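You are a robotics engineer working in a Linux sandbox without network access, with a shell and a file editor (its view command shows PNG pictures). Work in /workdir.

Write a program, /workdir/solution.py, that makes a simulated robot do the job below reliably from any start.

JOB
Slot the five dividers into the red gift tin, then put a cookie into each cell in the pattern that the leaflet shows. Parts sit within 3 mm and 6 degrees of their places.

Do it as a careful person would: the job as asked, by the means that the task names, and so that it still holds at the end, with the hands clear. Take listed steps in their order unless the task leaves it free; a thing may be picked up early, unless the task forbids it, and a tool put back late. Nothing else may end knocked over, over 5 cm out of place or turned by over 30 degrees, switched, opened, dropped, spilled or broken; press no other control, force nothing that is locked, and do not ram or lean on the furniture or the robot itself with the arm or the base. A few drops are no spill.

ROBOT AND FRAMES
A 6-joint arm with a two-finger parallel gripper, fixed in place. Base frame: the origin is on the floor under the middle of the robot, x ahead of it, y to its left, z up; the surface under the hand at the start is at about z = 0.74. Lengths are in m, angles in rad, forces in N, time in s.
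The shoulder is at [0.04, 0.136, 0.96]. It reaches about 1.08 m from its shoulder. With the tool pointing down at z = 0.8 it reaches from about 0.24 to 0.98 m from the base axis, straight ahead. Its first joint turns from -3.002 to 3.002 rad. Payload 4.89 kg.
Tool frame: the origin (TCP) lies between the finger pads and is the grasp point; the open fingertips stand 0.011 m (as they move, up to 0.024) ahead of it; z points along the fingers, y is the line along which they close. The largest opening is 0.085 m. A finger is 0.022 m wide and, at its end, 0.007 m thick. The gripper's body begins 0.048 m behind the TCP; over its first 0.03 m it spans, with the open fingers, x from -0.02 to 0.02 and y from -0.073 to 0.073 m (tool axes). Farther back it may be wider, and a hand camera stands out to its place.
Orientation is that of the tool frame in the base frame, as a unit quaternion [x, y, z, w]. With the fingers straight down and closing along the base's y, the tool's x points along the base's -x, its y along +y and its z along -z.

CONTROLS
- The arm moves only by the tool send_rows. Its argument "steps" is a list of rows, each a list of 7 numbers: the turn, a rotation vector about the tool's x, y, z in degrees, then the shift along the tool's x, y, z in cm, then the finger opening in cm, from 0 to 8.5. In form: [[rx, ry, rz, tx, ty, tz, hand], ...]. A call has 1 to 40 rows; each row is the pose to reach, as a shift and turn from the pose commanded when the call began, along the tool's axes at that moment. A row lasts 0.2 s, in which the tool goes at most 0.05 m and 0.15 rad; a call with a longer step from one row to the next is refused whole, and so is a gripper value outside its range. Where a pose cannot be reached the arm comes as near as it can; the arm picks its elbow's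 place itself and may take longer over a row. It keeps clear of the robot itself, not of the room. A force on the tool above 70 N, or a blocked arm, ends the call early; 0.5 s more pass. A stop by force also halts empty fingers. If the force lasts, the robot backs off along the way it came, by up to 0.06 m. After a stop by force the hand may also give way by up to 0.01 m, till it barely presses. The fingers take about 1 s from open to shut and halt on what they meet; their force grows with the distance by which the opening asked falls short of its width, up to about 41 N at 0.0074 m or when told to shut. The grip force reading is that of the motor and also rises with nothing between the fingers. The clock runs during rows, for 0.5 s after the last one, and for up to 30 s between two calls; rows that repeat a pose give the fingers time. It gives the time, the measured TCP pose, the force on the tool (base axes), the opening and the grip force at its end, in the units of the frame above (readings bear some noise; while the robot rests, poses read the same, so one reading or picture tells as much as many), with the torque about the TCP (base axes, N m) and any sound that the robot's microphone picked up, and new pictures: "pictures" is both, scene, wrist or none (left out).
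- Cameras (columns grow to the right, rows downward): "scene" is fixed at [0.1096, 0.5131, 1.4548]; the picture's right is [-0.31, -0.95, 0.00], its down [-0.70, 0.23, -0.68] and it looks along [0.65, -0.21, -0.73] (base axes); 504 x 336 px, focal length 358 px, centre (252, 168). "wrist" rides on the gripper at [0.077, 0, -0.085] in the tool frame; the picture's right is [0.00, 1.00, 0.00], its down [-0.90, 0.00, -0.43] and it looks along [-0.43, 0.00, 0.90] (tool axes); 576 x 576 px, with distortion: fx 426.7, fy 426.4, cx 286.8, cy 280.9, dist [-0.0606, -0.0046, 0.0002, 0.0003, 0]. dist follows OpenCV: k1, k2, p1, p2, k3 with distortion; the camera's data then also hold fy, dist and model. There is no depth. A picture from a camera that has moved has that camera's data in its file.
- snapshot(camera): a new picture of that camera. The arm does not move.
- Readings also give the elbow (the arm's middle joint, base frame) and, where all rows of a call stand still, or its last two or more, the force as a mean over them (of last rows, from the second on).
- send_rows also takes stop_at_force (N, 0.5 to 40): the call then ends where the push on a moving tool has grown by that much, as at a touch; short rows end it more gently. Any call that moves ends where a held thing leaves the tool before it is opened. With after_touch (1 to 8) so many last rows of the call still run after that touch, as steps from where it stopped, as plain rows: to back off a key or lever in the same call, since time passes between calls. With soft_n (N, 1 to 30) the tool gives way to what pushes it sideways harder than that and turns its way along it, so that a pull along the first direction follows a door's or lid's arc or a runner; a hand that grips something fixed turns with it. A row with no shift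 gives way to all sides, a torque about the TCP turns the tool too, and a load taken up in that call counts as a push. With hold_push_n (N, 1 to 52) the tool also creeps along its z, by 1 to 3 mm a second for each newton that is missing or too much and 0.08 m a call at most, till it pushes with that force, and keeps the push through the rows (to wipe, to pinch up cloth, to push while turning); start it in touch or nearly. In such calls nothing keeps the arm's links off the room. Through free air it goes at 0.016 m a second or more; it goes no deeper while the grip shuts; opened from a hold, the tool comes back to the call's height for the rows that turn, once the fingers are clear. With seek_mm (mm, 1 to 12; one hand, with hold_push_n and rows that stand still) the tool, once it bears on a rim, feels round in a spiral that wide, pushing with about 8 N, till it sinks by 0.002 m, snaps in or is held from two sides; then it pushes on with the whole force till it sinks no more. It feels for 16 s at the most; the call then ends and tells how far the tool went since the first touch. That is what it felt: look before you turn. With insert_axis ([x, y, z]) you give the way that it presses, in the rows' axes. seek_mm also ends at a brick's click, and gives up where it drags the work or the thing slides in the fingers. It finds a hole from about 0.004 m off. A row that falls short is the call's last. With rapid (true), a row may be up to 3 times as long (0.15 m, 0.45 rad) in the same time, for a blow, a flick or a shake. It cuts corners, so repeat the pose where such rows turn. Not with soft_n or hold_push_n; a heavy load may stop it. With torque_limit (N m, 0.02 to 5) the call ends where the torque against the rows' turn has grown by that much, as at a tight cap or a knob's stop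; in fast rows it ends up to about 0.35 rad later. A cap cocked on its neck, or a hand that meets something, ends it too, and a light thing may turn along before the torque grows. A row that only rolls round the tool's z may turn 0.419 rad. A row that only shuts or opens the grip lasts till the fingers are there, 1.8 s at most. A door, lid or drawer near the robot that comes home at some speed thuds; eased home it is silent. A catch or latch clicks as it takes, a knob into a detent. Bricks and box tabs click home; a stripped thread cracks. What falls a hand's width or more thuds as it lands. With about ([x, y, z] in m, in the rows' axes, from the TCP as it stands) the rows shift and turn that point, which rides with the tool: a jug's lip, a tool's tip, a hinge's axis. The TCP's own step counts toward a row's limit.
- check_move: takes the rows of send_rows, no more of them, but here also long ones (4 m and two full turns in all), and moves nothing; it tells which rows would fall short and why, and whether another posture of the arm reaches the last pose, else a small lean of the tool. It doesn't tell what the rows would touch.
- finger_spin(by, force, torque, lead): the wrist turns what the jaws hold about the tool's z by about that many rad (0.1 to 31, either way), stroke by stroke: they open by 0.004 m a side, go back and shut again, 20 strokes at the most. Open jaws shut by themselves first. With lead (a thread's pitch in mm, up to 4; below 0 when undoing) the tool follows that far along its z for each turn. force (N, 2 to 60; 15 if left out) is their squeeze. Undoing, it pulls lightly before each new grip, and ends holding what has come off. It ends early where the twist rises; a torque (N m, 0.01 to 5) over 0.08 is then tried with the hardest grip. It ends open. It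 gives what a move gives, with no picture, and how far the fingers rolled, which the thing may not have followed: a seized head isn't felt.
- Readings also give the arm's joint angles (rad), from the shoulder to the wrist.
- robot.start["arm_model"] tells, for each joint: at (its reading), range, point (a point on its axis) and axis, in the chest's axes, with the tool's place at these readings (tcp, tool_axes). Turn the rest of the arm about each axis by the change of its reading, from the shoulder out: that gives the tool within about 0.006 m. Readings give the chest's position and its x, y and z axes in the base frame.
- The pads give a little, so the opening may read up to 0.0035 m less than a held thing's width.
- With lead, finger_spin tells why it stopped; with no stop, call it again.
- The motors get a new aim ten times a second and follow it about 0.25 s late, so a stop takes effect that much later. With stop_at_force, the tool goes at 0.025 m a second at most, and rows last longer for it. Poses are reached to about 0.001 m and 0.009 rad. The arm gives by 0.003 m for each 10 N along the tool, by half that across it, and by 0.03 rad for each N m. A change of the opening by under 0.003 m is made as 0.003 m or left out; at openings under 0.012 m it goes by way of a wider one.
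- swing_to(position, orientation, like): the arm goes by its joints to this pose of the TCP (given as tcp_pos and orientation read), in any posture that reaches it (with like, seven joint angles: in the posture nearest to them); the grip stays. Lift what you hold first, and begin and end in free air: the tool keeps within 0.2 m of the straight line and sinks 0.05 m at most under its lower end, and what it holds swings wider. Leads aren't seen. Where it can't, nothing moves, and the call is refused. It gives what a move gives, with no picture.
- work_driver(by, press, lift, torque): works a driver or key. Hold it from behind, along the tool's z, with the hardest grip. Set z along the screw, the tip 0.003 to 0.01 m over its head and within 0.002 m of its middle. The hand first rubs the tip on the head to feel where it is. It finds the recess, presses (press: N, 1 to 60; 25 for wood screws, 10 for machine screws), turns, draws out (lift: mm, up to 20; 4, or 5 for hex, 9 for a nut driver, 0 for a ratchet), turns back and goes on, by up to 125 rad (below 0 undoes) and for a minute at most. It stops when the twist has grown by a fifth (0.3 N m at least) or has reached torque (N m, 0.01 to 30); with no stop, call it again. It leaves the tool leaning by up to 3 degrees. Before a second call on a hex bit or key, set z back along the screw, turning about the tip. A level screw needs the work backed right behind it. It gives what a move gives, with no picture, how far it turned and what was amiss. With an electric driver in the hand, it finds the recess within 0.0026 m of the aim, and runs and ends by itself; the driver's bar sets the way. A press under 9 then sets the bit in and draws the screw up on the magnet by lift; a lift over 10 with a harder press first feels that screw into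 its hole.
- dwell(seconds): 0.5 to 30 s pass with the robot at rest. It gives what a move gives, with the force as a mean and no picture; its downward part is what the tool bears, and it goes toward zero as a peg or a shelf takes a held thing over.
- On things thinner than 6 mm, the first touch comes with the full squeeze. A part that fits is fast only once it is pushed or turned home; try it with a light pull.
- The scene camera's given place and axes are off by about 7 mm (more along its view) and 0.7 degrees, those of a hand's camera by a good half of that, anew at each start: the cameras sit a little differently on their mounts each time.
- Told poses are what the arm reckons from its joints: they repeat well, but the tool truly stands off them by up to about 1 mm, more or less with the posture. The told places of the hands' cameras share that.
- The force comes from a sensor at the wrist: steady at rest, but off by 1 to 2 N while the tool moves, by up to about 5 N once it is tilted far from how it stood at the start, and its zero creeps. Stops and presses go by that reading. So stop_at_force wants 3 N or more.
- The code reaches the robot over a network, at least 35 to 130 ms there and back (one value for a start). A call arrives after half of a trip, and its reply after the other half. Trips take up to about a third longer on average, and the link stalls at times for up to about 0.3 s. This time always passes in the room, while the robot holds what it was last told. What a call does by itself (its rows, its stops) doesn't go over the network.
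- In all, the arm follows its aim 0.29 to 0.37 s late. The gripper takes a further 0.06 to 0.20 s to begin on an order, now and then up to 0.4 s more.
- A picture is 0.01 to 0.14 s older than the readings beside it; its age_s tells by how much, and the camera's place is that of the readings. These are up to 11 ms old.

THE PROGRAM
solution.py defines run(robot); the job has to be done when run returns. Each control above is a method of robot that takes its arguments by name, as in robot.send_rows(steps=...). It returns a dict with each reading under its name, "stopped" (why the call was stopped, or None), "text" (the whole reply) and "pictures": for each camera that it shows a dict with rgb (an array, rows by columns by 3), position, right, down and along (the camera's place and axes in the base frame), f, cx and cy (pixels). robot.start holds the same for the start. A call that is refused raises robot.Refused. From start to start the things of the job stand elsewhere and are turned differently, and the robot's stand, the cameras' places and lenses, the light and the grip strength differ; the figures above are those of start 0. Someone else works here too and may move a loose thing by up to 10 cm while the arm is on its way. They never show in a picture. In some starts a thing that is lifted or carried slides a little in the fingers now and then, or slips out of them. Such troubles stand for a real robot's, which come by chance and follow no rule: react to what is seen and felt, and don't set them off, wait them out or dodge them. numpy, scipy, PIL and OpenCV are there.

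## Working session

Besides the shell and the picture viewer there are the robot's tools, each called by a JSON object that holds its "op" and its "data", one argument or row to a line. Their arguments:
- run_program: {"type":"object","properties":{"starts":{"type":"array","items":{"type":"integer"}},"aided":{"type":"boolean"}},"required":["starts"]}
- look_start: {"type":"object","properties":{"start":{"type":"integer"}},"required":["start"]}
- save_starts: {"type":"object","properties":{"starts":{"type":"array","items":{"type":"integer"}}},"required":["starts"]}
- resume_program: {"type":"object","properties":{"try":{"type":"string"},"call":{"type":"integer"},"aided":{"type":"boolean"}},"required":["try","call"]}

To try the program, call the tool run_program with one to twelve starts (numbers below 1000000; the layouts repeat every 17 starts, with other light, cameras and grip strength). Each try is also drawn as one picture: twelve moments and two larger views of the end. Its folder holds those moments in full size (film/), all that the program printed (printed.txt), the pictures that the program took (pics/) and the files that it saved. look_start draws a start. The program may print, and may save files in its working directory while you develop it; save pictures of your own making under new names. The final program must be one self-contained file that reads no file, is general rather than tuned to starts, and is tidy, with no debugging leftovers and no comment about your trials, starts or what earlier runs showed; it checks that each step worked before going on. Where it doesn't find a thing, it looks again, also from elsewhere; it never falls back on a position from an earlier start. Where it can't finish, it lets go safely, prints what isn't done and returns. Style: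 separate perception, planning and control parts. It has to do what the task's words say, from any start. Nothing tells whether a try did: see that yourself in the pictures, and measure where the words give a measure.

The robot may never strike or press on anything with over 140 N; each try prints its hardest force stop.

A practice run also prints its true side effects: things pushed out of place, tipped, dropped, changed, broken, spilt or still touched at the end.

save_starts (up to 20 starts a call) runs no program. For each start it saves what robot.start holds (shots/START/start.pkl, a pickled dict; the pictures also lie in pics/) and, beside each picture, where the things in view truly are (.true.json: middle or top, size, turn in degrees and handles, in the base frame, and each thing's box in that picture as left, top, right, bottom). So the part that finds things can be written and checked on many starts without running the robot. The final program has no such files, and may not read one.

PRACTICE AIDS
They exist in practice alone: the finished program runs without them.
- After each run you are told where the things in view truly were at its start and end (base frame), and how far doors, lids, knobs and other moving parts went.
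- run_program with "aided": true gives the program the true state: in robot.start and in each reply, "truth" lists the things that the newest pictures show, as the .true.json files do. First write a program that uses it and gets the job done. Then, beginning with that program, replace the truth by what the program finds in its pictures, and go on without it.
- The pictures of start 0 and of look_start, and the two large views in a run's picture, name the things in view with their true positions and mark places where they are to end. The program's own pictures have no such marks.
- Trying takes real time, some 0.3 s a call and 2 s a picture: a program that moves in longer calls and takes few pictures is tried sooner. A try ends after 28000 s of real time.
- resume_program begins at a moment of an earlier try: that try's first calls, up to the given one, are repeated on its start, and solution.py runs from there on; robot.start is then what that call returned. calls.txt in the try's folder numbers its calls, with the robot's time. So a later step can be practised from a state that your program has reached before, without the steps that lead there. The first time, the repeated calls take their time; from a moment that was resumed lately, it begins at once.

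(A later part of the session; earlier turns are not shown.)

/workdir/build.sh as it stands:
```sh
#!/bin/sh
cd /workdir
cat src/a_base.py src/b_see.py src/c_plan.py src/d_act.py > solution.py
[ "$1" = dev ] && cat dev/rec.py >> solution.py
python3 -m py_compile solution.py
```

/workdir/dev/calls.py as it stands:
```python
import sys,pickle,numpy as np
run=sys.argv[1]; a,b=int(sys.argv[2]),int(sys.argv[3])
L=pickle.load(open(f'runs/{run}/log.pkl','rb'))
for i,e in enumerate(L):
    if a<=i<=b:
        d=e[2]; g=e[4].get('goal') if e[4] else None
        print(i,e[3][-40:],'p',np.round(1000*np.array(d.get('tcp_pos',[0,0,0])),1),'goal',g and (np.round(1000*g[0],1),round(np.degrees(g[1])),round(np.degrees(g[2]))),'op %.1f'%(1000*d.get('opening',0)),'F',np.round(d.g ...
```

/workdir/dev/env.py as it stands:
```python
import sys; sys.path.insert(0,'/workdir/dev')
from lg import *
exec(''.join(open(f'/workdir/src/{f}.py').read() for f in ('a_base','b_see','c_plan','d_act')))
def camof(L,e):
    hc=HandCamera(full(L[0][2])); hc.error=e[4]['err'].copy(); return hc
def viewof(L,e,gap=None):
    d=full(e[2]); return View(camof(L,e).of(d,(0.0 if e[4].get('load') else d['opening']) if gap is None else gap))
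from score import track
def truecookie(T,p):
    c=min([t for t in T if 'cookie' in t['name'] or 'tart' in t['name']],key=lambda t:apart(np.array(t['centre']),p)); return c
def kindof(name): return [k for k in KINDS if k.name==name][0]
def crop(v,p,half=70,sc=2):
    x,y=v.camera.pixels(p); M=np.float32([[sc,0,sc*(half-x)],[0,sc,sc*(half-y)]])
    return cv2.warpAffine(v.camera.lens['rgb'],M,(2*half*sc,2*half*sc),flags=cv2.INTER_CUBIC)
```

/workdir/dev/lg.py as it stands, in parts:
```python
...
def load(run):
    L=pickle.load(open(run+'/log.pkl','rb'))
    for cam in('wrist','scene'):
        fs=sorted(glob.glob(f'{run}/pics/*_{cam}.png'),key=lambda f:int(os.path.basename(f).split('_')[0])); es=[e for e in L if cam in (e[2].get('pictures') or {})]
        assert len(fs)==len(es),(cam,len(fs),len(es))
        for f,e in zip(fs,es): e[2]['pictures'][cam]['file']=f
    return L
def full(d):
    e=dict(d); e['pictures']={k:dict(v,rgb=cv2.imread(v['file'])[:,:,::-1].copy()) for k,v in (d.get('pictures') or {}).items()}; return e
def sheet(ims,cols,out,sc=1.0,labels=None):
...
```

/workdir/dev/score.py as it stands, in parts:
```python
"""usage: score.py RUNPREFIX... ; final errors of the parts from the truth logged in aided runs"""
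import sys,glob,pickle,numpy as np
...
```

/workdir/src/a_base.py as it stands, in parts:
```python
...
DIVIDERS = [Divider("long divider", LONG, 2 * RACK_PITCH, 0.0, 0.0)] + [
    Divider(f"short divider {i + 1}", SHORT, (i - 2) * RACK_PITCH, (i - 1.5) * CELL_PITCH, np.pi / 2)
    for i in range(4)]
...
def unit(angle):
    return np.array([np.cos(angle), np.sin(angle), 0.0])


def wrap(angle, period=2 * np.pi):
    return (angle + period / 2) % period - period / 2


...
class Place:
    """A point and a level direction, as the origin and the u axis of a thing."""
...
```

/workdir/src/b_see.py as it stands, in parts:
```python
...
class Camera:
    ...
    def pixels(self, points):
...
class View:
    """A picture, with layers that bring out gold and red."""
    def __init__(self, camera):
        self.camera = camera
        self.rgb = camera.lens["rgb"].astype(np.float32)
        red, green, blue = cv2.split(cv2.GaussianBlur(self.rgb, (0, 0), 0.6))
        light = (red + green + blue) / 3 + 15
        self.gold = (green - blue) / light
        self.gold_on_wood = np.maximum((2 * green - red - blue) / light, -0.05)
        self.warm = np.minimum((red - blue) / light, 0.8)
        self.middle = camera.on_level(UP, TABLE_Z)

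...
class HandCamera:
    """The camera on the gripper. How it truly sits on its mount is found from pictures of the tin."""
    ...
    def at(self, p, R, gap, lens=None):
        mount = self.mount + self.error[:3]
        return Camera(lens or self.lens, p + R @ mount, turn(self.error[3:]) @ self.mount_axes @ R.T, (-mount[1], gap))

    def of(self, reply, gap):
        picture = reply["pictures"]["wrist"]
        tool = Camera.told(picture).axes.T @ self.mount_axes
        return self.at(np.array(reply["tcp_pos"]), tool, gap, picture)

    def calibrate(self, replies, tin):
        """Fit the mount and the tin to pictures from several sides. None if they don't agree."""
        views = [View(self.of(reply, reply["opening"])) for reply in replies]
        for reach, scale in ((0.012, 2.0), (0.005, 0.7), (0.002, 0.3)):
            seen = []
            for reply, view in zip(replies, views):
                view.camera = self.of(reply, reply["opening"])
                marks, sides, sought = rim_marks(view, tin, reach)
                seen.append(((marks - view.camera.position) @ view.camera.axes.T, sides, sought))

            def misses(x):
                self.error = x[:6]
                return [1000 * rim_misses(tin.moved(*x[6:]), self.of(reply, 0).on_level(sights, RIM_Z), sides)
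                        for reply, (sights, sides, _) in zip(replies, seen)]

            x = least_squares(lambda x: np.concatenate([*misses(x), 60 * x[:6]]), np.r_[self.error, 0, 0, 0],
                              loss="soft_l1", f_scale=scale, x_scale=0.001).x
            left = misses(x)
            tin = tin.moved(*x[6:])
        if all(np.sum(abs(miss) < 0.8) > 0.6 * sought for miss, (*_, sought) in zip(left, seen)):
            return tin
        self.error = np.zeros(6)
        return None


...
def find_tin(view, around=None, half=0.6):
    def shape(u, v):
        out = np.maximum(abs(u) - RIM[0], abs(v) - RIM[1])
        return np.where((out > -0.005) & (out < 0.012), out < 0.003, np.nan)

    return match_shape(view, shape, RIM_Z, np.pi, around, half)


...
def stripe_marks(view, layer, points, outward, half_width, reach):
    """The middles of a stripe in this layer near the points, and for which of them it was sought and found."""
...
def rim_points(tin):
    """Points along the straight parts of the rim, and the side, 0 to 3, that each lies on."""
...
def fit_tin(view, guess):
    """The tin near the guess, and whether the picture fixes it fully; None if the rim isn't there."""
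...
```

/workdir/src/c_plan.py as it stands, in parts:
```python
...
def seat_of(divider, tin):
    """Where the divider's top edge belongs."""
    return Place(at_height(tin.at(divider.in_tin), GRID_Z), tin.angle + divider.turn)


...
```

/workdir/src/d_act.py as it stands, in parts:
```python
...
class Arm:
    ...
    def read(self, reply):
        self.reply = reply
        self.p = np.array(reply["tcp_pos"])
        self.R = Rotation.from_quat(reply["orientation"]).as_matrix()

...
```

```bash
cd /workdir && cat > /tmp/dv.py <<'E'
exec(open('/workdir/dev/env.py').read())
L=load('runs/024_start14'); ims=[]
for e in [e for e in L if 'in_line' in e[3] and e[2].get('pictures')][1:]:
    v=viewof(L,e); tin=Place(*e[4]['tin']); dv=DIVIDERS[5-e[4]['nd']]; t,fx=fit_tin(v,tin); seat=seat_of(dv,t or tin)
    pts=seat.at(np.arange(-0.037,0.038,0.001)); m,s,f=stripe_marks(v,v.gold_on_wood,pts,unit(seat.angle+np.pi/2),0.0015,0.009)
    im=v.camera.lens['rgb'].copy()
    for q,ok in zip(v.camera.pixels(m)[s],f[s]): cv2.circle(im,tuple(int(round(x)) for x in q),1,(0,0,255) if ok else (255,0,255),-1)
    ims.append(im); print(s.sum(),f.sum())
sheet(ims,3,'v/a.png',0.9)
E
python3 /tmp/dv.py
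```

```text
75 51
75 48
75 39
75 20
75 15
75 9
```

View /workdir/v/a.png

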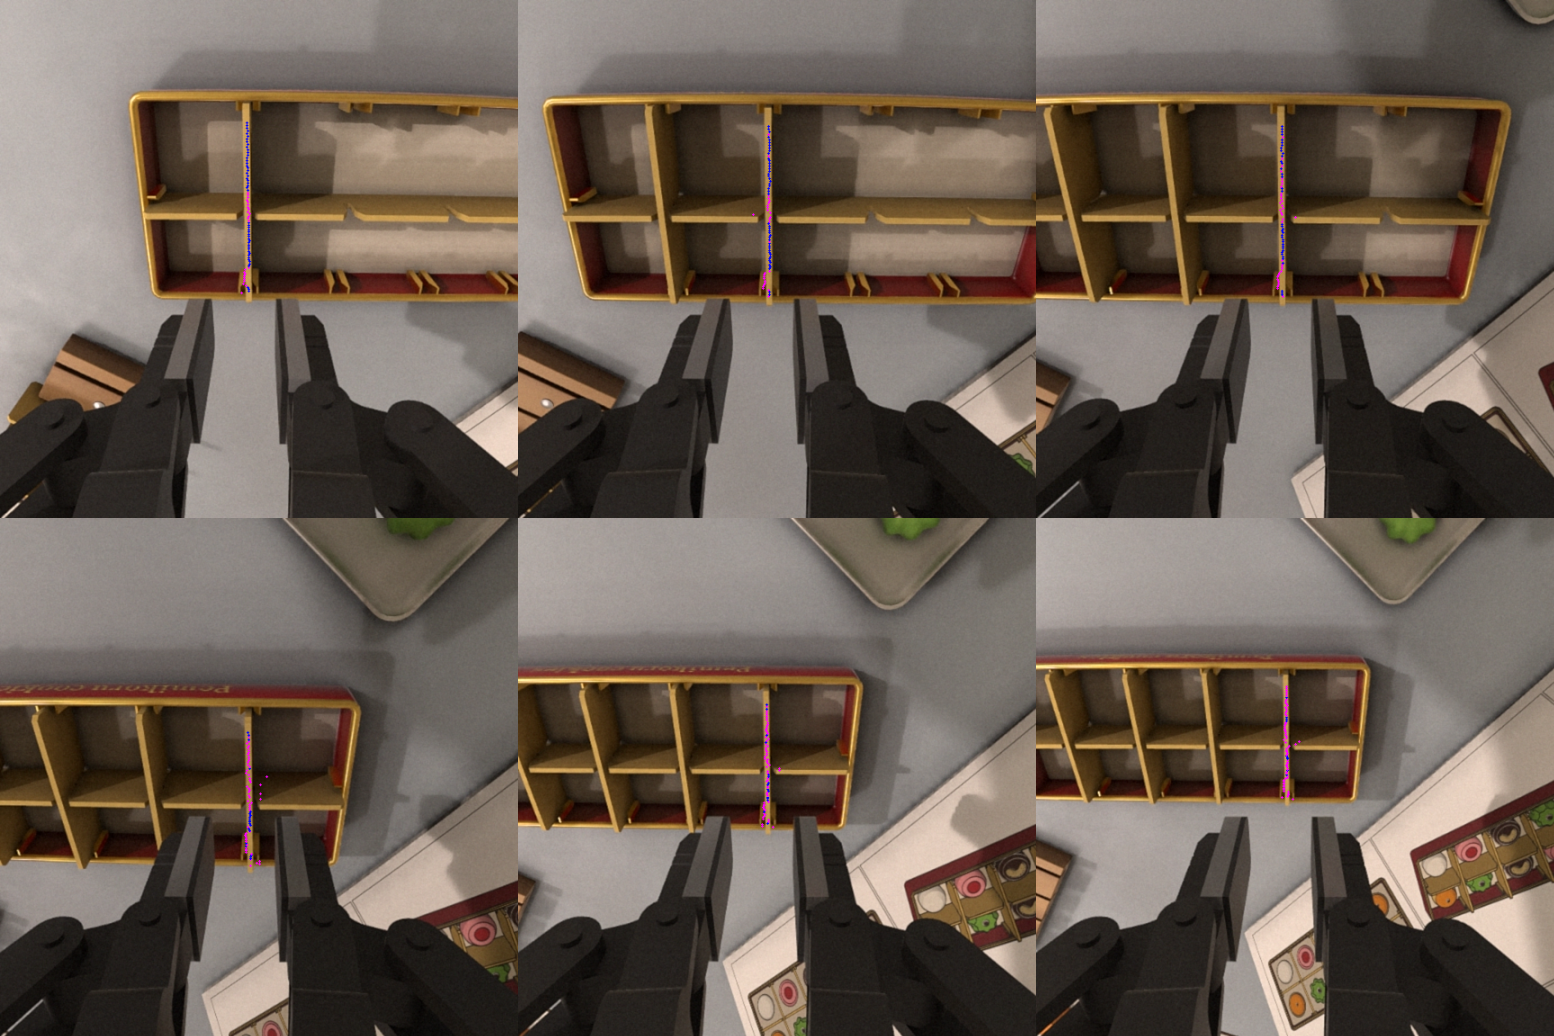

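```bash
cd /workdir && python3 - <<'E'
s=open('src/b_see.py').read()
s=s.replace("np.maximum((2 * green - red - blue) / light, -0.05)","2 * np.maximum((2 * green - red - blue) / light, -0.05)")
open('src/b_see.py','w').write(s)
E
python3 dev/chk.py 024; ./build.sh dev
```

```text
024_start11 rack 0.8,-0.0 0.8,-0.3 0.7,-0.4 0.7,-0.1 0.5,-0.4 0.8,-0.2 0.0,0.2 -0.7,0.9 | line 0.4 0.6 0.8 0.3 0.8 | cell FFFFFFFFFFFFpFFF
024_start14 rack 0.9,0.2 0.1,-0.2 0.1,-0.1 0.0,-0.2 0.2,0.0 | line 0.0 0.9 1.1 0.2 0.0 0.5 0.8 | cell FFFFFFFFFFFFFFFpFFFFFFFF
024_start16 rack 1.1,1.0 -0.0,1.1 -0.1,1.1 0.2,0.6 0.1,1.1 0.1,1.0 | line 0.6 0.5 0.2 0.1 0.6 | cell FFFFFFFFFFFFpFpFFF
024_start8 rack 0.6,1.2 -0.0,0.3 -0.1,0.3 -0.9,1.1 -0.8,0.8 | line 0.8 0.0 0.7 0.4 0.7 | cell FFpFpFpFpFpFppFFFFFFFFFFFFF
```

{"op": "run_program", "data": {
  "starts": [18,19,20,21,22,23],
  "aided": true
}}

```text
start 18: the program ran to its end; ended at 386 s after 184 calls; force stops 0; side effects: none; picture: runs/028_start18/film.png
truly, at the start (base frame, m): gift tin middle [0.762, 0.327, 0.752], turned 129.0 degrees; long divider middle [0.969, 0.145, 0.761], turned 45.0 degrees; short divider middle [0.873, 0.241, 0.761], turned 45.0 degrees; short divider middle [0.897, 0.217, 0.761], turned 45.0 degrees; short divider middle [0.921, 0.193, 0.761], turned 45.0 degrees; short divider middle [0.945, 0.169, 0.761], turned 45.0 degrees; pineapple tart middle [0.636, 0.602, 0.755], turned -132.0 degrees; pineapple tart middle [0.662, 0.549, 0.755], turned -162.0 degrees; pandan cookie middle [0.732, 0.648, 0.752], turned 34.0 degrees; pandan cookie middle [0.761, 0.593, 0.752], turned -11.0 degrees; chocolate cashew cookie middle [0.54, 0.556, 0.754], turned 88.0 degrees; chocolate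 cashew cookie middle [0.567, 0.501, 0.754], turned -179.0 degrees; strawberry cookie middle [0.684, 0.624, 0.752], turned 60.0 degrees; strawberry cookie middle [0.713, 0.571, 0.752], turned -145.0 degrees; snow cookie middle [0.589, 0.58, 0.754], turned 105.0 degrees; snow cookie middle [0.613, 0.523, 0.754], turned -27.0 degrees
truly, at the end (base frame, m): gift tin middle [0.762, 0.327, 0.752], turned 129.0 degrees; long divider middle [0.762, 0.327, 0.759], turned -51.0 degrees; short divider middle [0.804, 0.276, 0.759], turned 39.0 degrees; short divider middle [0.776, 0.31, 0.759], turned 40.0 degrees; short divider middle [0.748, 0.345, 0.759], turned 39.0 degrees; short divider middle [0.72, 0.378, 0.759], turned 39.0 degrees; pineapple tart middle [0.836, 0.273, 0.755], turned -141.0 degrees; pineapple tart middle [0.689, 0.381, 0.755], turned -152.0 degrees; pandan cookie middle [0.808, 0.307, 0.752], turned 30.0 degrees; pandan cookie middle [0.717, 0.347, 0.752], turned -21.0 degrees; chocolate cashew cookie middle [0.78, 0.342, 0.754], turned 81.0 degrees; chocolate cashew cookie middle [0.745, 0.313, 0.754], turned 176.0 degrees; strawberry cookie middle [0.752, 0.376, 0.752], turned 54.0 degrees; strawberry cookie middle [0.773, 0.279, 0.752], turned -141.0 degrees; snow cookie middle [0.801, 0.245, 0.754], turned 100.0 degrees; snow cookie middle [0.724, 0.41, 0.754], turned -22.0 degrees
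sn -0.8 0.4; st 0.4 -0.0; ch -0.8 -0.4; pa -0.4 0.0; pi -2.4 -0.8; pi -0.4 -0.0; pi -0.4 -0.8; pa -2.0 -0.4; pa -0.4 0.0; ch -0.8 -0.8; st -0.4 -0.8; sn 0.4 -0.4; The dividers and the cookies are in place.

start 19: the program ran to its end; ended at 135 s after 61 calls; force stops 0; side effects: none; picture: runs/028_start19/film.png
truly, at the start (base frame, m): gift tin middle [0.734, 0.407, 0.752], turned -130.0 degrees; long divider middle [1.005, 0.181, 0.761], turned 45.0 degrees; short divider middle [0.909, 0.277, 0.761], turned 45.0 degrees; short divider middle [0.933, 0.253, 0.761], turned 45.0 degrees; short divider middle [0.957, 0.229, 0.761], turned 45.0 degrees; short divider middle [0.981, 0.205, 0.761], turned 45.0 degrees; pineapple tart middle [0.587, 0.576, 0.755], turned -115.0 degrees; pineapple tart middle [0.627, 0.532, 0.755], turned -146.0 degrees; pandan cookie middle [0.667, 0.647, 0.752], turned 51.0 degrees; pandan cookie middle [0.709, 0.602, 0.752], turned 6.0 degrees; chocolate cashew cookie middle [0.508, 0.504, 0.754], turned 104.0 degrees; chocolate cashew cookie middle [0.549, 0.46, 0.754], turned -162.0 degrees; strawberry cookie middle [0.627, 0.611, 0.752], turned 76.0 degrees; strawberry cookie middle [0.669, 0.567, 0.752], turned -129.0 degrees; snow cookie middle [0.548, 0.541, 0.754], turned 121.0 degrees; snow cookie middle [0.587, 0.493, 0.754], turned -11.0 degrees
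truly, at the end (base frame, m): gift tin middle [0.782, 0.33, 0.752], turned -131.0 degrees; long divider middle [1.008, 0.178, 0.771], turned 42.0 degrees; short divider middle [0.909, 0.277, 0.761], turned 45.0 degrees; short divider middle [0.933, 0.253, 0.761], turned 45.0 degrees; short divider middle [0.957, 0.229, 0.761], turned 45.0 degrees; short divider middle [0.981, 0.205, 0.761], turned 45.0 degrees; pineapple tart middle [0.587, 0.576, 0.755], turned -115.0 degrees; pineapple tart middle [0.627, 0.532, 0.755], turned -146.0 degrees; pandan cookie middle [0.667, 0.647, 0.752], turned 51.0 degrees; pandan cookie middle [0.709, 0.602, 0.752], turned 6.0 degrees; chocolate cashew cookie middle [0.508, 0.504, 0.754], turned 104.0 degrees; chocolate cashew cookie middle [0.549, 0.46, 0.754], turned -162.0 degrees; strawberry cookie middle [0.627, 0.611, 0.752], turned 76.0 degrees; strawberry cookie middle [0.669, 0.567, 0.752], turned -129.0 degrees; snow cookie middle [0.548, 0.541, 0.754], turned 121.0 degrees; snow cookie middle [0.587, 0.493, 0.754], turned -11.0 degrees
Setback: the pictures of the tin don't agree
Setback: the tin was not where the hand could meet it
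Setback: the long divider was not seen in the rack
Setback: the long divider was not seen in the rack
Setback: the long divider was not seen in the rack
Setback: the long divider was not seen in the rack
Not done: long divider, short divider 1, short divider 2, short divider 3, short divider 4, cell 1, cell 2, cell 3, cell 4, cell 5, cell 6, cell 7, cell 8, cell 9, cell 10

start 20: the program ran to its end; ended at 414 s after 189 calls; force stops 0; side effects: none; picture: runs/028_start20/film.png
truly, at the start (base frame, m): gift tin middle [0.742, 0.383, 0.752], turned -120.0 degrees; long divider middle [1.005, 0.18, 0.761], turned 45.0 degrees; short divider middle [0.909, 0.276, 0.761], turned 45.0 degrees; short divider middle [0.933, 0.252, 0.761], turned 45.0 degrees; short divider middle [0.957, 0.228, 0.761], turned 45.0 degrees; short divider middle [0.981, 0.204, 0.761], turned 45.0 degrees; pineapple tart middle [0.584, 0.554, 0.755], turned -117.0 degrees; pineapple tart middle [0.624, 0.51, 0.755], turned -147.0 degrees; pandan cookie middle [0.666, 0.624, 0.752], turned 49.0 degrees; pandan cookie middle [0.707, 0.578, 0.752], turned 4.0 degrees; chocolate cashew cookie middle [0.503, 0.485, 0.754], turned 102.0 degrees; chocolate cashew cookie middle [0.544, 0.439, 0.754], turned -164.0 degrees; strawberry cookie middle [0.626, 0.588, 0.752], turned 75.0 degrees; strawberry cookie middle [0.667, 0.544, 0.752], turned -131.0 degrees; snow cookie middle [0.545, 0.521, 0.754], turned 120.0 degrees; snow cookie middle [0.582, 0.472, 0.754], turned -12.0 degrees
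truly, at the end (base frame, m): gift tin middle [0.743, 0.383, 0.752], turned -120.0 degrees; long divider middle [0.743, 0.383, 0.759], turned 60.0 degrees; short divider middle [0.71, 0.326, 0.759], turned 150.0 degrees; short divider middle [0.732, 0.363, 0.759], turned 150.0 degrees; short divider middle [0.754, 0.402, 0.759], turned 150.0 degrees; short divider middle [0.776, 0.44, 0.759], turned 150.0 degrees; pineapple tart middle [0.719, 0.295, 0.755], turned -151.0 degrees; pineapple tart middle [0.767, 0.47, 0.755], turned -153.0 degrees; pandan cookie middle [0.74, 0.335, 0.752], turned 50.0 degrees; pandan cookie middle [0.746, 0.432, 0.752], turned -2.0 degrees; chocolate cashew cookie middle [0.763, 0.373, 0.754], turned 102.0 degrees; chocolate cashew cookie middle [0.724, 0.394, 0.754], turned -164.0 degrees; strawberry cookie middle [0.703, 0.357, 0.752], turned 74.0 degrees; strawberry cookie middle [0.784, 0.41, 0.752], turned -129.0 degrees; snow cookie middle [0.806, 0.449, 0.754], turned 120.0 degrees; snow cookie middle [0.68, 0.318, 0.754], turned -11.0 degrees
sn -0.4 0.0; st 0.0 -0.4; ch -1.2 -1.2; ch 0.0 -0.4; pa -0.4 -0.4; pi 0.4 2.4; pi -0.0 0.4; pi -0.0 -1.2; pa -2.0 -0.8; pa 0.8 0.4; ch -0.0 -0.4; st 0.0 -0.4; sn 1.2 -0.4; The dividers and the cookies are in place.

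start 21: the program ran to its end; ended at 172 s after 77 calls; force stops 0; side effects: none; picture: runs/028_start21/film.png
truly, at the start (base frame, m): gift tin middle [0.625, 0.413, 0.752], turned 13.0 degrees; long divider middle [0.828, 0.216, 0.761], turned 45.0 degrees; short divider middle [0.732, 0.312, 0.761], turned 45.0 degrees; short divider middle [0.756, 0.288, 0.761], turned 45.0 degrees; short divider middle [0.78, 0.264, 0.761], turned 45.0 degrees; short divider middle [0.804, 0.24, 0.761], turned 45.0 degrees; pineapple tart middle [0.45, 0.622, 0.755], turned -112.0 degrees; pineapple tart middle [0.493, 0.581, 0.755], turned -143.0 degrees; pandan cookie middle [0.526, 0.698, 0.752], turned 54.0 degrees; pandan cookie middle [0.571, 0.656, 0.752], turned 9.0 degrees; chocolate cashew cookie middle [0.375, 0.547, 0.754], turned 107.0 degrees; chocolate cashew cookie middle [0.419, 0.505, 0.754], turned -159.0 degrees; strawberry cookie middle [0.489, 0.66, 0.752], turned 79.0 degrees; strawberry cookie middle [0.533, 0.619, 0.752], turned -126.0 degrees; snow cookie middle [0.414, 0.586, 0.754], turned 124.0 degrees; snow cookie middle [0.455, 0.54, 0.754], turned -8.0 degrees
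truly, at the end (base frame, m): gift tin middle [0.626, 0.414, 0.752], turned 13.0 degrees; long divider middle [0.626, 0.413, 0.759], turned 13.0 degrees; short divider middle [0.562, 0.399, 0.759], turned 103.0 degrees; short divider middle [0.604, 0.409, 0.759], turned 103.0 degrees; short divider middle [0.661, 0.399, 0.785], turned 98.0 degrees; short divider middle [0.804, 0.24, 0.761], turned 45.0 degrees; pineapple tart middle [0.45, 0.622, 0.755], turned -112.0 degrees; pineapple tart middle [0.493, 0.581, 0.755], turned -143.0 degrees; pandan cookie middle [0.526, 0.698, 0.752], turned 54.0 degrees; pandan cookie middle [0.571, 0.656, 0.752], turned 9.0 degrees; chocolate cashew cookie middle [0.375, 0.547, 0.754], turned 107.0 degrees; chocolate cashew cookie middle [0.419, 0.505, 0.754], turned -159.0 degrees; strawberry cookie middle [0.489, 0.66, 0.752], turned 79.0 degrees; strawberry cookie middle [0.533, 0.619, 0.752], turned -126.0 degrees; snow cookie middle [0.414, 0.586, 0.754], turned 124.0 degrees; snow cookie middle [0.455, 0.54, 0.754], turned -8.0 degrees
Setback: the pictures of the tin don't agree
Setback: stopped in row 11: the held thing left the tool; the commanded pose is now the measured one
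Setback: the short divider 3 was not seen in the rack
Setback: the short divider 3 was not seen in the rack
Setback: the short divider 3 was not seen in the rack
Setback: the short divider 3 was not seen in the rack
Not done: short divider 3, short divider 4, cell 1, cell 2, cell 3, cell 4, cell 5, cell 6, cell 7, cell 8, cell 9, cell 10

start 22: the program ran to its end; ended at 394 s after 183 calls; force stops 0; side effects: none; picture: runs/028_start22/film.png
truly, at the start (base frame, m): gift tin middle [0.613, 0.362, 0.752], turned 30.0 degrees; long divider middle [0.863, 0.18, 0.761], turned 45.0 degrees; short divider middle [0.767, 0.276, 0.761], turned 45.0 degrees; short divider middle [0.791, 0.252, 0.761], turned 45.0 degrees; short divider middle [0.815, 0.228, 0.761], turned 45.0 degrees; short divider middle [0.839, 0.204, 0.761], turned 45.0 degrees; pineapple tart middle [0.501, 0.587, 0.755], turned -129.0 degrees; pineapple tart middle [0.53, 0.535, 0.755], turned -160.0 degrees; pandan cookie middle [0.596, 0.637, 0.752], turned 37.0 degrees; pandan cookie middle [0.627, 0.583, 0.752], turned -8.0 degrees; chocolate cashew cookie middle [0.407, 0.536, 0.754], turned 90.0 degrees; chocolate cashew cookie middle [0.437, 0.483, 0.754], turned -176.0 degrees; strawberry cookie middle [0.549, 0.611, 0.752], turned 62.0 degrees; strawberry cookie middle [0.58, 0.559, 0.752], turned -143.0 degrees; snow cookie middle [0.456, 0.562, 0.754], turned 107.0 degrees; snow cookie middle [0.482, 0.507, 0.754], turned -25.0 degrees
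truly, at the end (base frame, m): gift tin middle [0.614, 0.362, 0.752], turned 29.0 degrees; long divider middle [0.614, 0.363, 0.759], turned 29.0 degrees; short divider middle [0.556, 0.33, 0.759], turned 119.0 degrees; short divider middle [0.594, 0.352, 0.759], turned 119.0 degrees; short divider middle [0.633, 0.374, 0.759], turned 119.0 degrees; short divider middle [0.671, 0.395, 0.759], turned 119.0 degrees; pineapple tart middle [0.679, 0.426, 0.755], turned -128.0 degrees; pineapple tart middle [0.548, 0.299, 0.755], turned -159.0 degrees; pandan cookie middle [0.642, 0.403, 0.752], turned 33.0 degrees; pandan cookie middle [0.587, 0.321, 0.752], turned -27.0 degrees; chocolate cashew cookie middle [0.603, 0.381, 0.754], turned 89.0 degrees; chocolate cashew cookie middle [0.625, 0.343, 0.754], turned 178.0 degrees; strawberry cookie middle [0.663, 0.365, 0.752], turned 56.0 degrees; strawberry cookie middle [0.565, 0.36, 0.752], turned -147.0 degrees; snow cookie middle [0.701, 0.386, 0.754], turned 107.0 degrees; snow cookie middle [0.526, 0.338, 0.754], turned -29.0 degrees
Setback: stopped in row 5: the held thing left the tool; the commanded pose is now the measured one
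sn -0.8 -0.4; st -0.8 -0.8; ch -0.8 -0.8; pa 0.4 -1.2; pi 0.8 0.8; pi -0.8 -0.8; pa -1.6 -0.8; pa 0.8 -0.4; ch 0.0 -1.2; st -0.4 -0.4; sn -0.4 -1.2; The dividers and the cookies are in place.

start 23: the program ran to its end; ended at 370 s after 169 calls; force stops 0; side effects: none; picture: runs/028_start23/film.png
truly, at the start (base frame, m): gift tin middle [0.703, 0.477, 0.752], turned -137.0 degrees; long divider middle [0.899, 0.216, 0.761], turned 45.0 degrees; short divider middle [0.803, 0.312, 0.761], turned 45.0 degrees; short divider middle [0.827, 0.288, 0.761], turned 45.0 degrees; short divider middle [0.851, 0.264, 0.761], turned 45.0 degrees; short divider middle [0.875, 0.24, 0.761], turned 45.0 degrees; pineapple tart middle [0.495, 0.627, 0.755], turned -105.0 degrees; pineapple tart middle [0.542, 0.591, 0.755], turned -136.0 degrees; pandan cookie middle [0.56, 0.711, 0.752], turned 61.0 degrees; pandan cookie middle [0.61, 0.675, 0.752], turned 16.0 degrees; chocolate cashew cookie middle [0.429, 0.542, 0.754], turned 114.0 degrees; chocolate cashew cookie middle [0.478, 0.506, 0.754], turned -152.0 degrees; strawberry cookie middle [0.528, 0.669, 0.752], turned 87.0 degrees; strawberry cookie middle [0.577, 0.634, 0.752], turned -119.0 degrees; snow cookie middle [0.463, 0.586, 0.754], turned 132.0 degrees; snow cookie middle [0.509, 0.546, 0.754], turned 0.0 degrees
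truly, at the end (base frame, m): gift tin middle [0.703, 0.477, 0.752], turned -137.0 degrees; long divider middle [0.703, 0.477, 0.759], turned 43.0 degrees; short divider middle [0.655, 0.432, 0.759], turned -47.0 degrees; short divider middle [0.686, 0.462, 0.759], turned -47.0 degrees; short divider middle [0.719, 0.492, 0.759], turned -47.0 degrees; short divider middle [0.751, 0.523, 0.759], turned -47.0 degrees; pineapple tart middle [0.654, 0.401, 0.755], turned -106.0 degrees; pineapple tart middle [0.751, 0.554, 0.755], turned -136.0 degrees; pandan cookie middle [0.686, 0.431, 0.752], turned 60.0 degrees; pandan cookie middle [0.719, 0.523, 0.752], turned 11.0 degrees; chocolate cashew cookie middle [0.687, 0.493, 0.754], turned 111.0 degrees; chocolate cashew cookie middle [0.719, 0.462, 0.754], turned -155.0 degrees; strawberry cookie middle [0.655, 0.464, 0.752], turned 84.0 degrees; strawberry cookie middle [0.751, 0.491, 0.752], turned -121.0 degrees; snow cookie middle [0.782, 0.521, 0.754], turned 133.0 degrees; snow cookie middle [0.623, 0.433, 0.754], turned -3.0 degrees
sn -0.8 0.0; st -0.8 0.4; ch -0.4 0.4; pa -0.4 0.8; pi 0.0 0.8; pi 0.0 0.4; pa -0.4 0.4; ch 1.2 -0.0; st 0.8 -0.4; sn -0.4 -0.4; The dividers and the cookies are in place.
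```

```bash
cd /workdir && python3 dev/score.py 028; python3 dev/events.py 028; python3 dev/calls.py 028_start19 0 36 | cut -c1-190
```

```text
028_start18 t 385 tin 0 div 1.0 dz 0 tilt 0 PAT OK ck 0.4 0.4 0.4 0.4 0.4 0.8 0.8 1.0 1.0 1.0 337.6* 180.4* 360.5* 370.0*
028_start19 t 134 tin 91 div 272.4 dz 12 tilt 0 ____________________ ck 286.5* 227.2* 282.7* 222.3* 298.6* 239.0* 279.8* 219.0* 292.7* 231.8*
028_start20 t 413 tin 1 div 1.0 dz 0 tilt 0 PAT OK ck 1.1 1.7 0.5 0.3 1.3 1.5 1.3 1.5 0.8 1.8
028_start21 t 172 tin 1 div 220.2 dz 26 tilt 12 ____________________ ck 222.6* 170.0* 276.9* 225.8* 206.8* 146.2* 248.0* 198.1* 208.5* 147.4*
028_start22 t 394 tin 1 div 1.3 dz 0 tilt 0 PAT OK ck 0.8 0.4 0.6 0.4 1.9 0.6 0.6 0.6 1.2 1.1 198.6* 394.7* 300.7*
028_start23 t 369 tin 0 div 0.9 dz 0 tilt 0 PAT OK ck 0.5 0.9 0.8 0.9 1.1 0.5 0.4 1.5 0.6 0.6
028_start19 6 MOVED gift tin calibrate/travel/move 91 mm tcp before [-43.  23. 125.] after [ 6. 46. 85.]
028_start20 38 SLIDE short divider tin/sight_tin/look/travel/move [-0.4  2.3 -0.2] tilt 0
028_start21 57 SLIDE short divider tin/sight_tin/look/travel/move [22.3 -8.4 35.4] tilt 13
028_start22 26 SLIDE short divider slot_in/move [-0.8  0.3 29.8] tilt 0
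028_start22 100 SLIDE chocolate cashew cookie fill/approach_tin/travel/move [-0.3 -0.5  3.2] tilt 0
0  p [ 506.1  -65.  1056.5] goal None op 85.1 F [0. 0. 0.] n 0 
1 survey/search/overviews/scene p [0 0 0] goal None op 0.0 F [0 0 0] n 0 
2 survey/search/overviews/scene p [0 0 0] goal None op 0.0 F [0 0 0] n 0 
3 survey/search/overviews/scene p [0 0 0] goal None op 0.0 F [0 0 0] n 0 
4 calibrate/search/overviews/scene p [0 0 0] goal None op 0.0 F [0 0 0] n 0 
5 calibrate/travel/move p [690.5 429.5 876.8] goal (array([690. , 430.1, 876.7]), 325, 9) op 85.1 F [0.9 0.1 0.6] n 23 
6 calibrate/travel/move p [739.9 453.4 836.9] goal (array([739.8, 453.8, 836.8]), -98, 9) op 85.1 F [0.  0.2 0. ] n 12 
7 calibrate/travel/move p [778.6 416.3 936.5] goal (array([778.2, 416.4, 936.7]), 199, 9) op 85.1 F [ 0.1 -0.3 -0.3] n 12 
8 calibrate/travel/move p [774.8 367.3 836.8] goal (array([774.5, 367.3, 836.8]), 141, 9) op 85.1 F [ 0.4 -0.1  0. ] n 11 
9 calibrate/travel/move p [722.7 349.8 876.4] goal (array([722.2, 349.9, 876.7]), 78, 9) op 85.1 F [0.3 0.1 0.6] n 12 
10 let_go/rise/move p [722.7 349.8 876.4] goal (array([722.3, 349.9, 876.7]), 78, 9) op 85.1 F [0.5 0.4 0.5] n 2 
11 calibrate/search/overviews/scene p [0 0 0] goal None op 0.0 F [0 0 0] n 0 
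12 ibrate/search/overviews/look/travel/move p [ 526.4  287.1 1070.2] goal (array([ 526.8,  287.1, 1070. ]), 209, 0) op 85.1 F [ 0.7 -0.3 -0.1] n 21 
13 calibrate/travel/move p [740.9 359.6 876.6] goal (array([741.1, 359.7, 876.7]), 318, 9) op 85.1 F [-0.1  0.1  0.5] n 18 
14 calibrate/travel/move p [793.3 377.7 836.8] goal (array([793.2, 377.7, 836.8]), -105, 9) op 85.1 F [ 0.1 -0.3 -0.2] n 12 
15 calibrate/travel/move p [826.8 335.7 936.7] goal (array([827.2, 336.3, 936.7]), 192, 9) op 85.1 F [-0.3 -0.3 -0.1] n 12 
16 calibrate/travel/move p [818.5 287.6 836.6] goal (array([818.1, 287.8, 836.8]), 135, 9) op 85.1 F [0.4 0.2 1. ] n 11 
17 calibrate/travel/move p [764.3 276.4 877.2] goal (array([764.2, 276.4, 876.7]), 72, 9) op 85.1 F [ 0.4 -0.2  0.5] n 12 
18 locate_rack/look/travel/move p [902.3 176.2 950. ] goal (array([902.9, 176.2, 950.1]), 44, 5) op 85.1 F [0.3 0.  0.5] n 9 
19 slot_in/sight_divider/look/travel/move p [969.2 147.4 837.7] goal (array([969.3, 147.3, 837.9]), 222, -14) op 20.5 F [0.8 0.6 1.4] n 27 
20 slot_in/grip_divider/travel/move p [1003.8  174.5  809.1] goal (array([1003.7,  174.9,  809.9]), 222, -14) op 20.5 F [0.7 0.5 0.9] n 5 
21 slot_in/grip_divider/feel p [1003.8  174.6  787.9] goal (array([1003.7,  174.9,  787.9]), 222, -14) op 20.5 F [0.8 0.3 0.6] n 5 
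22 slot_in/grip_divider/take/grip p [1001.6  177.6  787.8] goal None op 2.6 F [-4.8  3.9  1.5] n 3 
23 slot_in/move p [1003.4  174.8  818.2] goal (array([1003.7,  174.9,  817.9]), 222, -14) op 2.3 F [0.7 0.2 0.4] n 5 
24 /approach_tin/sight_tin/look/travel/move p [749.9 298.5 848.1] goal (array([750. , 298.2, 847.9]), 225, -14) op 2.3 F [1.2 0.5 0.8] n 12 
25 slot_in/approach_tin/travel/move p [780.  324.2 840.3] goal (array([779.9, 324.2, 839.9]), 226, -14) op 2.3 F [ 0.2 -0.2  0.9] n 5 
26 slot_in/approach_tin/move p [779.7 324.3 828.2] goal (array([779.9, 324.2, 827.9]), 226, -14) op 2.3 F [0.4 0.3 1.2] n 4 
27 /approach_tin/sight_tin/look/travel/move p [750.3 296.9 848.3] goal (array([750.7, 296.8, 847.9]), 226, -14) op 2.3 F [1.  1.1 0.6] n 5 
28 slot_in/approach_tin/travel/move p [779.9 323.8 840.3] goal (array([780. , 324.1, 839.9]), 226, -14) op 2.3 F [0.8 0.7 1. ] n 5 
29 slot_in/approach_tin/move p [780.8 324.4 827.7] goal (array([780. , 324.1, 827.9]), 226, -14) op 2.3 F [0.7 0.  0.7] n 4 
30 /approach_tin/sight_tin/look/travel/move p [750.9 296.7 847.7] goal (array([750.8, 296.6, 847.9]), 226, -14) op 2.3 F [0.6 0.7 0.5] n 5 
31 slot_in/approach_tin/travel/move p [780.4 324.5 839.8] goal (array([780.1, 324.3, 839.9]), 226, -14) op 2.3 F [0.4 0.5 0.8] n 5 
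32 slot_in/approach_tin/move p [780.3 324.2 828.2] goal (array([780.1, 324.3, 827.9]), 226, -14) op 2.3 F [0.7 0.5 1.1] n 3 
33 /approach_tin/sight_tin/look/travel/move p [750.8 296.9 847.7] goal (array([751. , 296.8, 847.9]), 226, -14) op 2.3 F [0.5 0.5 0.8] n 5 
34 slot_in/approach_tin/travel/move p [779.7 324.1 840.7] goal (array([779.9, 324.3, 839.9]), 226, -14) op 2.3 F [ 0.8 -0.2  1.2] n 5 
35 slot_in/approach_tin/move p [779.8 324.2 828. ] goal (array([779.9, 324.3, 827.9]), 226, -14) op 2.3 F [0.7 0.3 1.2] n 4 
36 /approach_tin/sight_tin/look/travel/move p [751.  297.1 848. ] goal (array([750.9, 296.8, 847.9]), 226, -14) op 2.3 F [0.9 0.5 1.1] n 5 
```

View /workdir/runs/028_start21/film.png

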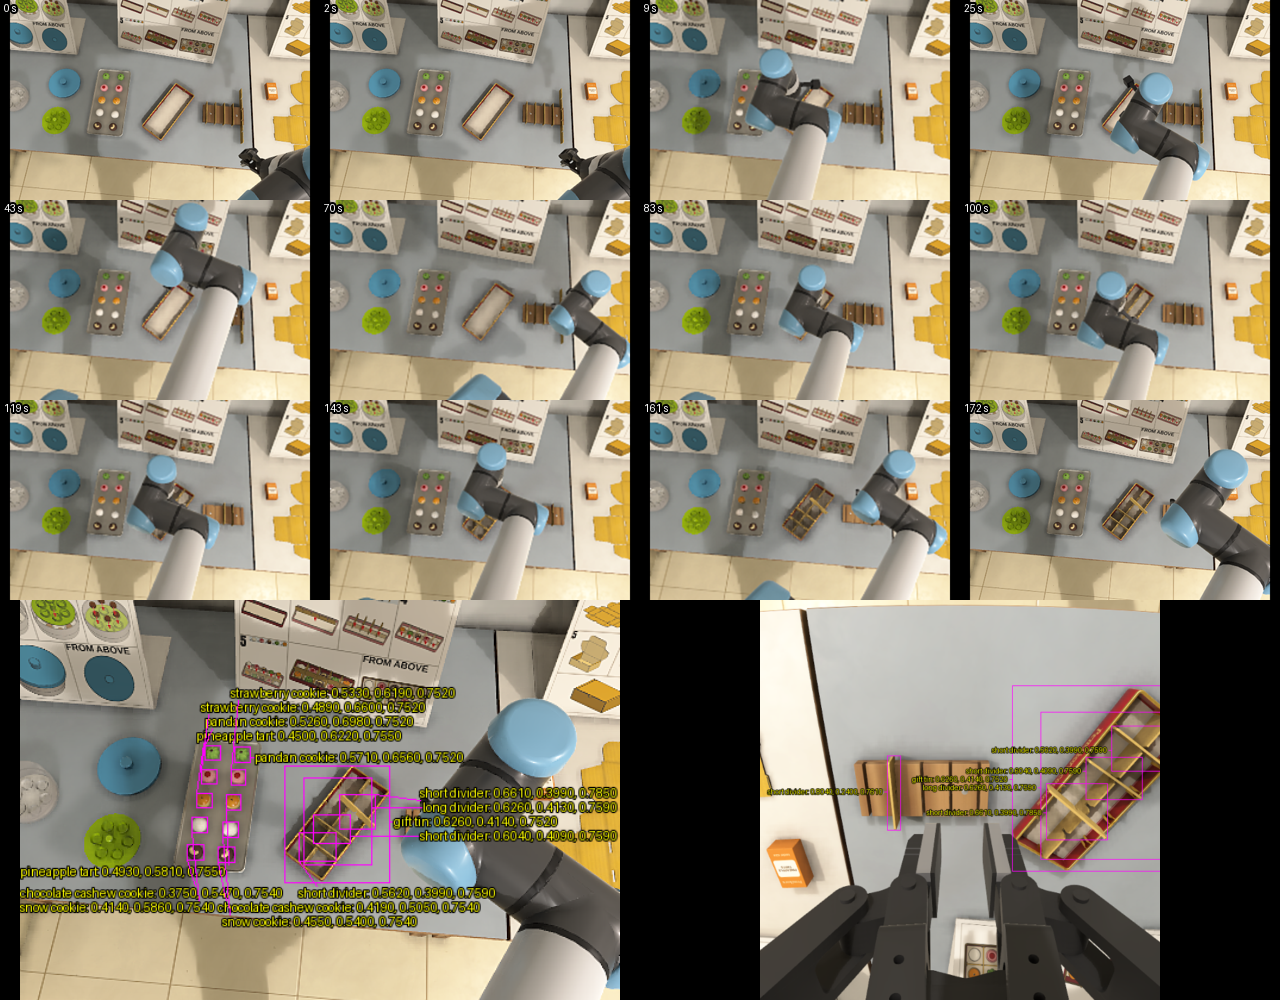

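```bash
cd /workdir && cat > /tmp/cal.py <<'E'
exec(open('/workdir/dev/env.py').read())
for run in ('028_start19','028_start21'):
    L=load('runs/'+run); es=[e for e in L if e[3]=='calibrate/travel/move' and e[2].get('pictures')]
    print(run,'final err',L[-3][4]['err']*1000, L[-3][4]['tin'])
    for k in range(0,len(es),5):
        R=[full(e[2]) for e in es[k:k+5]]; hc=HandCamera(full(L[0][2])); t=[t for t in R[-1]['truth'] if t['name']=='gift tin'][0]
        g=find_tin(View(hc.of(R[2],0.085)),np.array(t['centre']),0.25); print('true',t['centre'],t['yaw'],'guess',g.p,np.degrees(g.angle))
        import inspect
        src=open('src/b_see.py').read(); a=src.index('    def calibrate'); b=src.index('# ====',a)
        import textwrap; ns=dict(globals()); exec(textwrap.dedent(src[a:b]).replace("    if all(np.sum","    print('   ',[(int(np.sum(abs(m)<0.8)),len(m),int(s)) for m,(*_,s) in zip(left,seen)],self.error*1000,tin.p,np.degrees(tin.angle))\n    if all(np.sum"),ns)
        ns['calibrate'](hc,R,g)
        if k==0 and run.endswith('21') or k and run.endswith('19'):
            ims=[]
            for r in R:
                c=hc.of(r,0.085); im=r['pictures']['wrist']['rgb'].copy(); 
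                for q in c.pixels(rim_points(g)[0]): cv2.circle(im,tuple(int(round(x)) for x in q),1,(0,0,255),-1)
                ims.append(im)
            globals().setdefault('ALL',[]).extend(ims)
sheet(ALL,5,'v/a.png',0.55)
E
python3 /tmp/cal.py
```

```text
028_start19 final err [ -2.2348   0.0142  -0.9604  -1.1595   5.1924 -58.8124] (array([0.7829, 0.3295, 0.7625]), np.float64(0.7979302983829644))
true [0.782, 0.33, 0.752] -131.0 guess [0.78   0.328  0.7625] 48.12845479098915
    [(2, 5, 119), (86, 86, 86), (216, 249, 249), (165, 165, 169), (239, 241, 251)] [  -7.7125  -10.1488   -1.2887  -10.1546 -274.3789  868.6942] [0.8161 0.3966 0.7625] 100.76121737281508
true [0.782, 0.33, 0.752] -131.0 guess [0.78   0.328  0.7625] 48.12845479098915
    [(280, 280, 280), (189, 190, 190), (262, 262, 262), (232, 232, 232), (213, 213, 213)] [ -2.2337   0.0143  -0.9577  -1.1574   5.0949 -58.4164] [0.7822 0.3308 0.7625] 45.35678621759681
028_start21 final err [  3.4059  -1.0552 -11.7383  -2.038   -3.1732  -1.9506] (array([0.6258, 0.4148, 0.7625]), np.float64(0.22380228289616652))Traceback (most recent call last):
  File "/tmp/cal.py", line 7, in <module>
    g=find_tin(View(hc.of(R[2],0.085)),np.array(t['centre']),0.25); print('true',t['centre'],t['yaw'],'guess',g.p,np.degrees(g.angle))
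                                                                                                              ^^^
AttributeError: 'NoneType' object has no attribute 'p'
```

View /workdir/v/a.png

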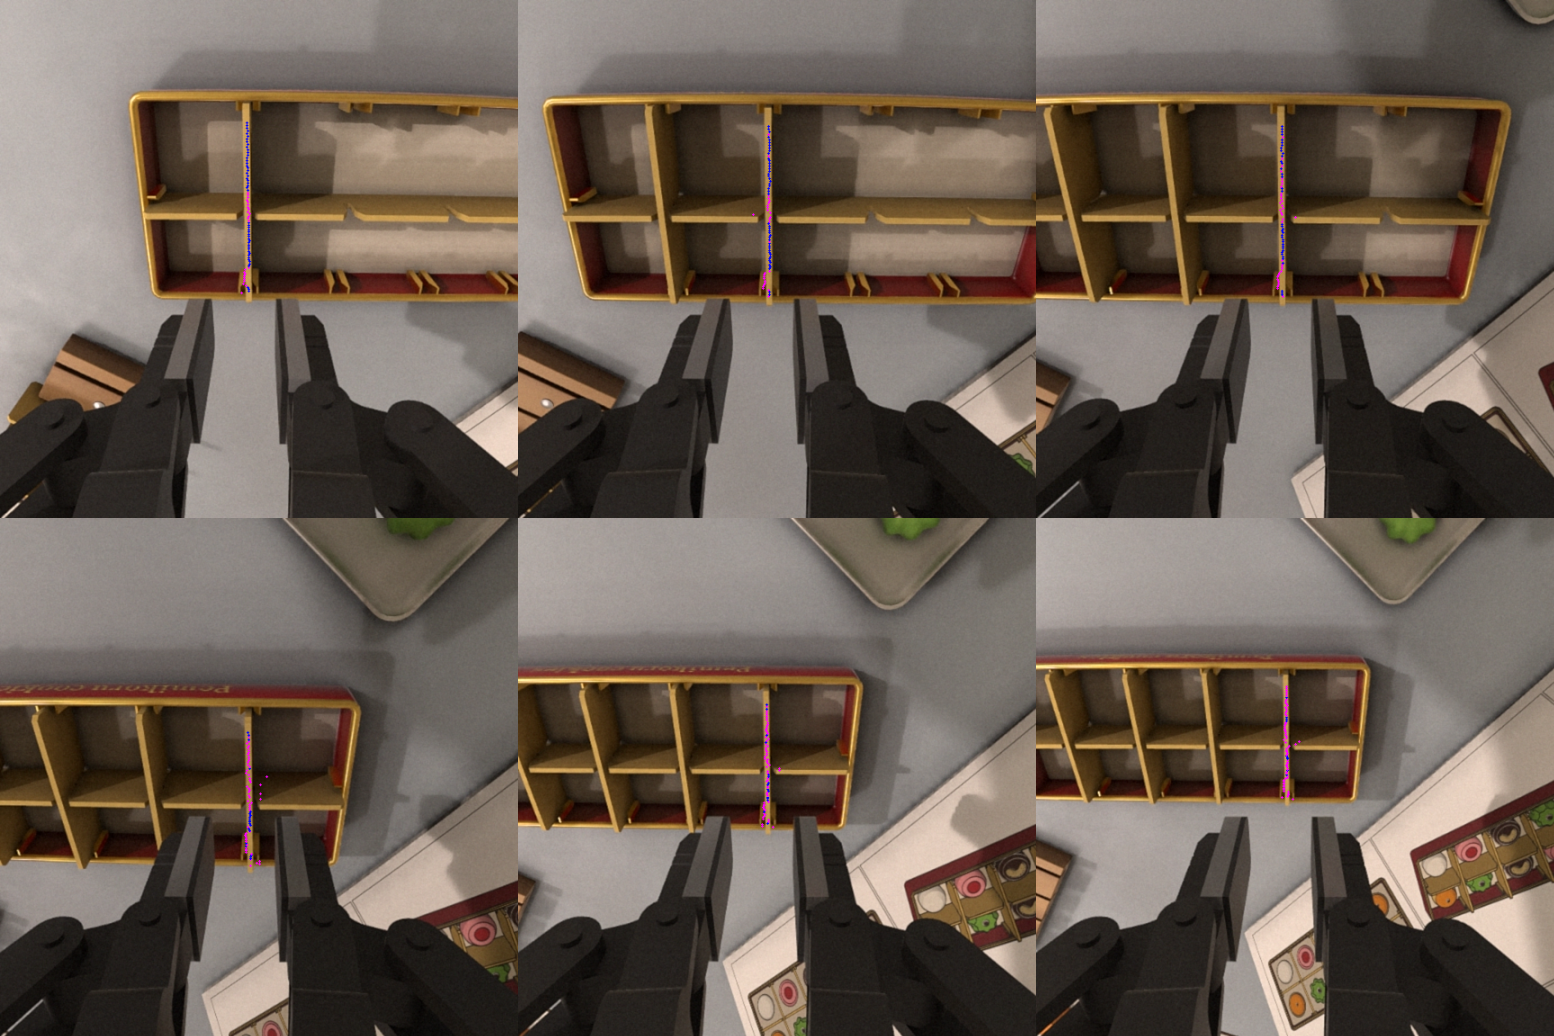

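```bash
cd /workdir && cat > /tmp/cal.py <<'E'
exec(open('/workdir/dev/env.py').read())
for run in sorted(glob.glob('runs/02[048]*')+glob.glob('runs/019*')):
    L=load(run); es=[e for e in L if 'calibrate/travel/move' in e[3] and e[2].get('pictures')]
    e=[e for e in L if 'locate_rack' in e[3]][0]; t=[t for t in es[-1][2]['truth'] if t['name']=='gift tin'][0]
    print(run[5:],(e[4]['err']*1000).round(1),'tin err',(1000*(e[4]['tin'][0]-t['centre'])[:2]).round(1),'%.1f deg'%np.degrees(wrap(e[4]['tin'][1]-np.radians(t['yaw']),np.pi)),[round(np.degrees(x[4]['goal'][2])) for x in es[-5:]])
L=load('runs/028_start21'); es=[e for e in L if e[3]=='calibrate/travel/move' and e[2].get('pictures')]
sheet([full(e[2])['pictures']['wrist']['rgb'] for e in es],5,'v/a.png',0.55)
E
python3 /tmp/cal.py
```

```text
019_start0 [-0.4  2.3  2.7 -6.1  2.1 -2.9] tin err [-0.3  0.6] 0.1 deg [9, 9, 9, 9, 9]
019_start2 [-5.1  5.2  2.3 -5.6 -8.7  2.9] tin err [0.4 0.6] 0.3 deg [9, 9, 9, 9, 9]
020_start11 [ 0.8  1.   3.1  2.2  6.8 -9.6] tin err [-0.5 -0.1] -0.3 deg [9, 5, 0, 9, 9]
020_start16 [-2.1  0.4 -1.4 -2.8  4.7 -3.7] tin err [-0.1  0.3] -0.1 deg [9, -9, -9, -14, 9]
020_start2 [-5.1  5.2  2.3 -5.8 -8.   1.1] tin err [0.4 0.6] 0.2 deg [9, 9, 9, 9, 9]
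020_start8 [ 2.3  3.3 -4.2 -2.1  0.9  1.9] tin err [-0.5  0.2] 0.3 deg [9, -9, -5, -5, 9]
024_start11 [ 0.7  0.9  2.6  1.3  4.2 -2.4] tin err [-0.6  0.1] 0.2 deg [9, 5, 0, 9, 9]
024_start14 [-2.9  5.8  5.   1.   0.3 13.1] tin err [ 0.7 -1.1] 0.2 deg [9, 0, -5, 5, 9]
024_start16 [-1.2 -0.2 -1.8  0.3  1.1 -1.9] tin err [-0.1  0.4] 0.0 deg [9, -9, -9, -14, 9]
024_start8 [ 3.2  2.2 -4.6  1.2 -4.3  5.7] tin err [-0.6  0.3] 0.5 deg [9, -9, -5, -5, 9]
028_start18 [-4.6 -3.6 -4.3 -1.9 -1.4 -3.1] tin err [-0.1 -0. ] 0.3 deg [9, 9, 9, 9, 9]
028_start19 [ -2.2   0.   -1.   -1.2   5.2 -58.8] tin err [0.2 0.8] -3.7 deg [9, 9, 9, 9, 9]
028_start20 [-4.1 -2.9  0.3 -5.9 -4.3 -4.1] tin err [ 0.8 -0.7] 0.0 deg [9, 9, 9, 9, 9]
028_start21 [  3.4  -1.1 -11.7  -2.   -3.2  -2. ] tin err [0.3 1.6] -0.2 deg [9, 9, 9, 9, 9]
028_start22 [ 3.6 -4.  -1.6 -0.3 -1.6  2.8] tin err [-0.5 -0.5] -0.6 deg [9, 9, 9, 9, 9]
028_start23 [-2.7  0.1 -7.   3.5  5.3  0.9] tin err [ 0.4 -0. ] -0.0 deg [9, 9, 9, 9, 9]
```

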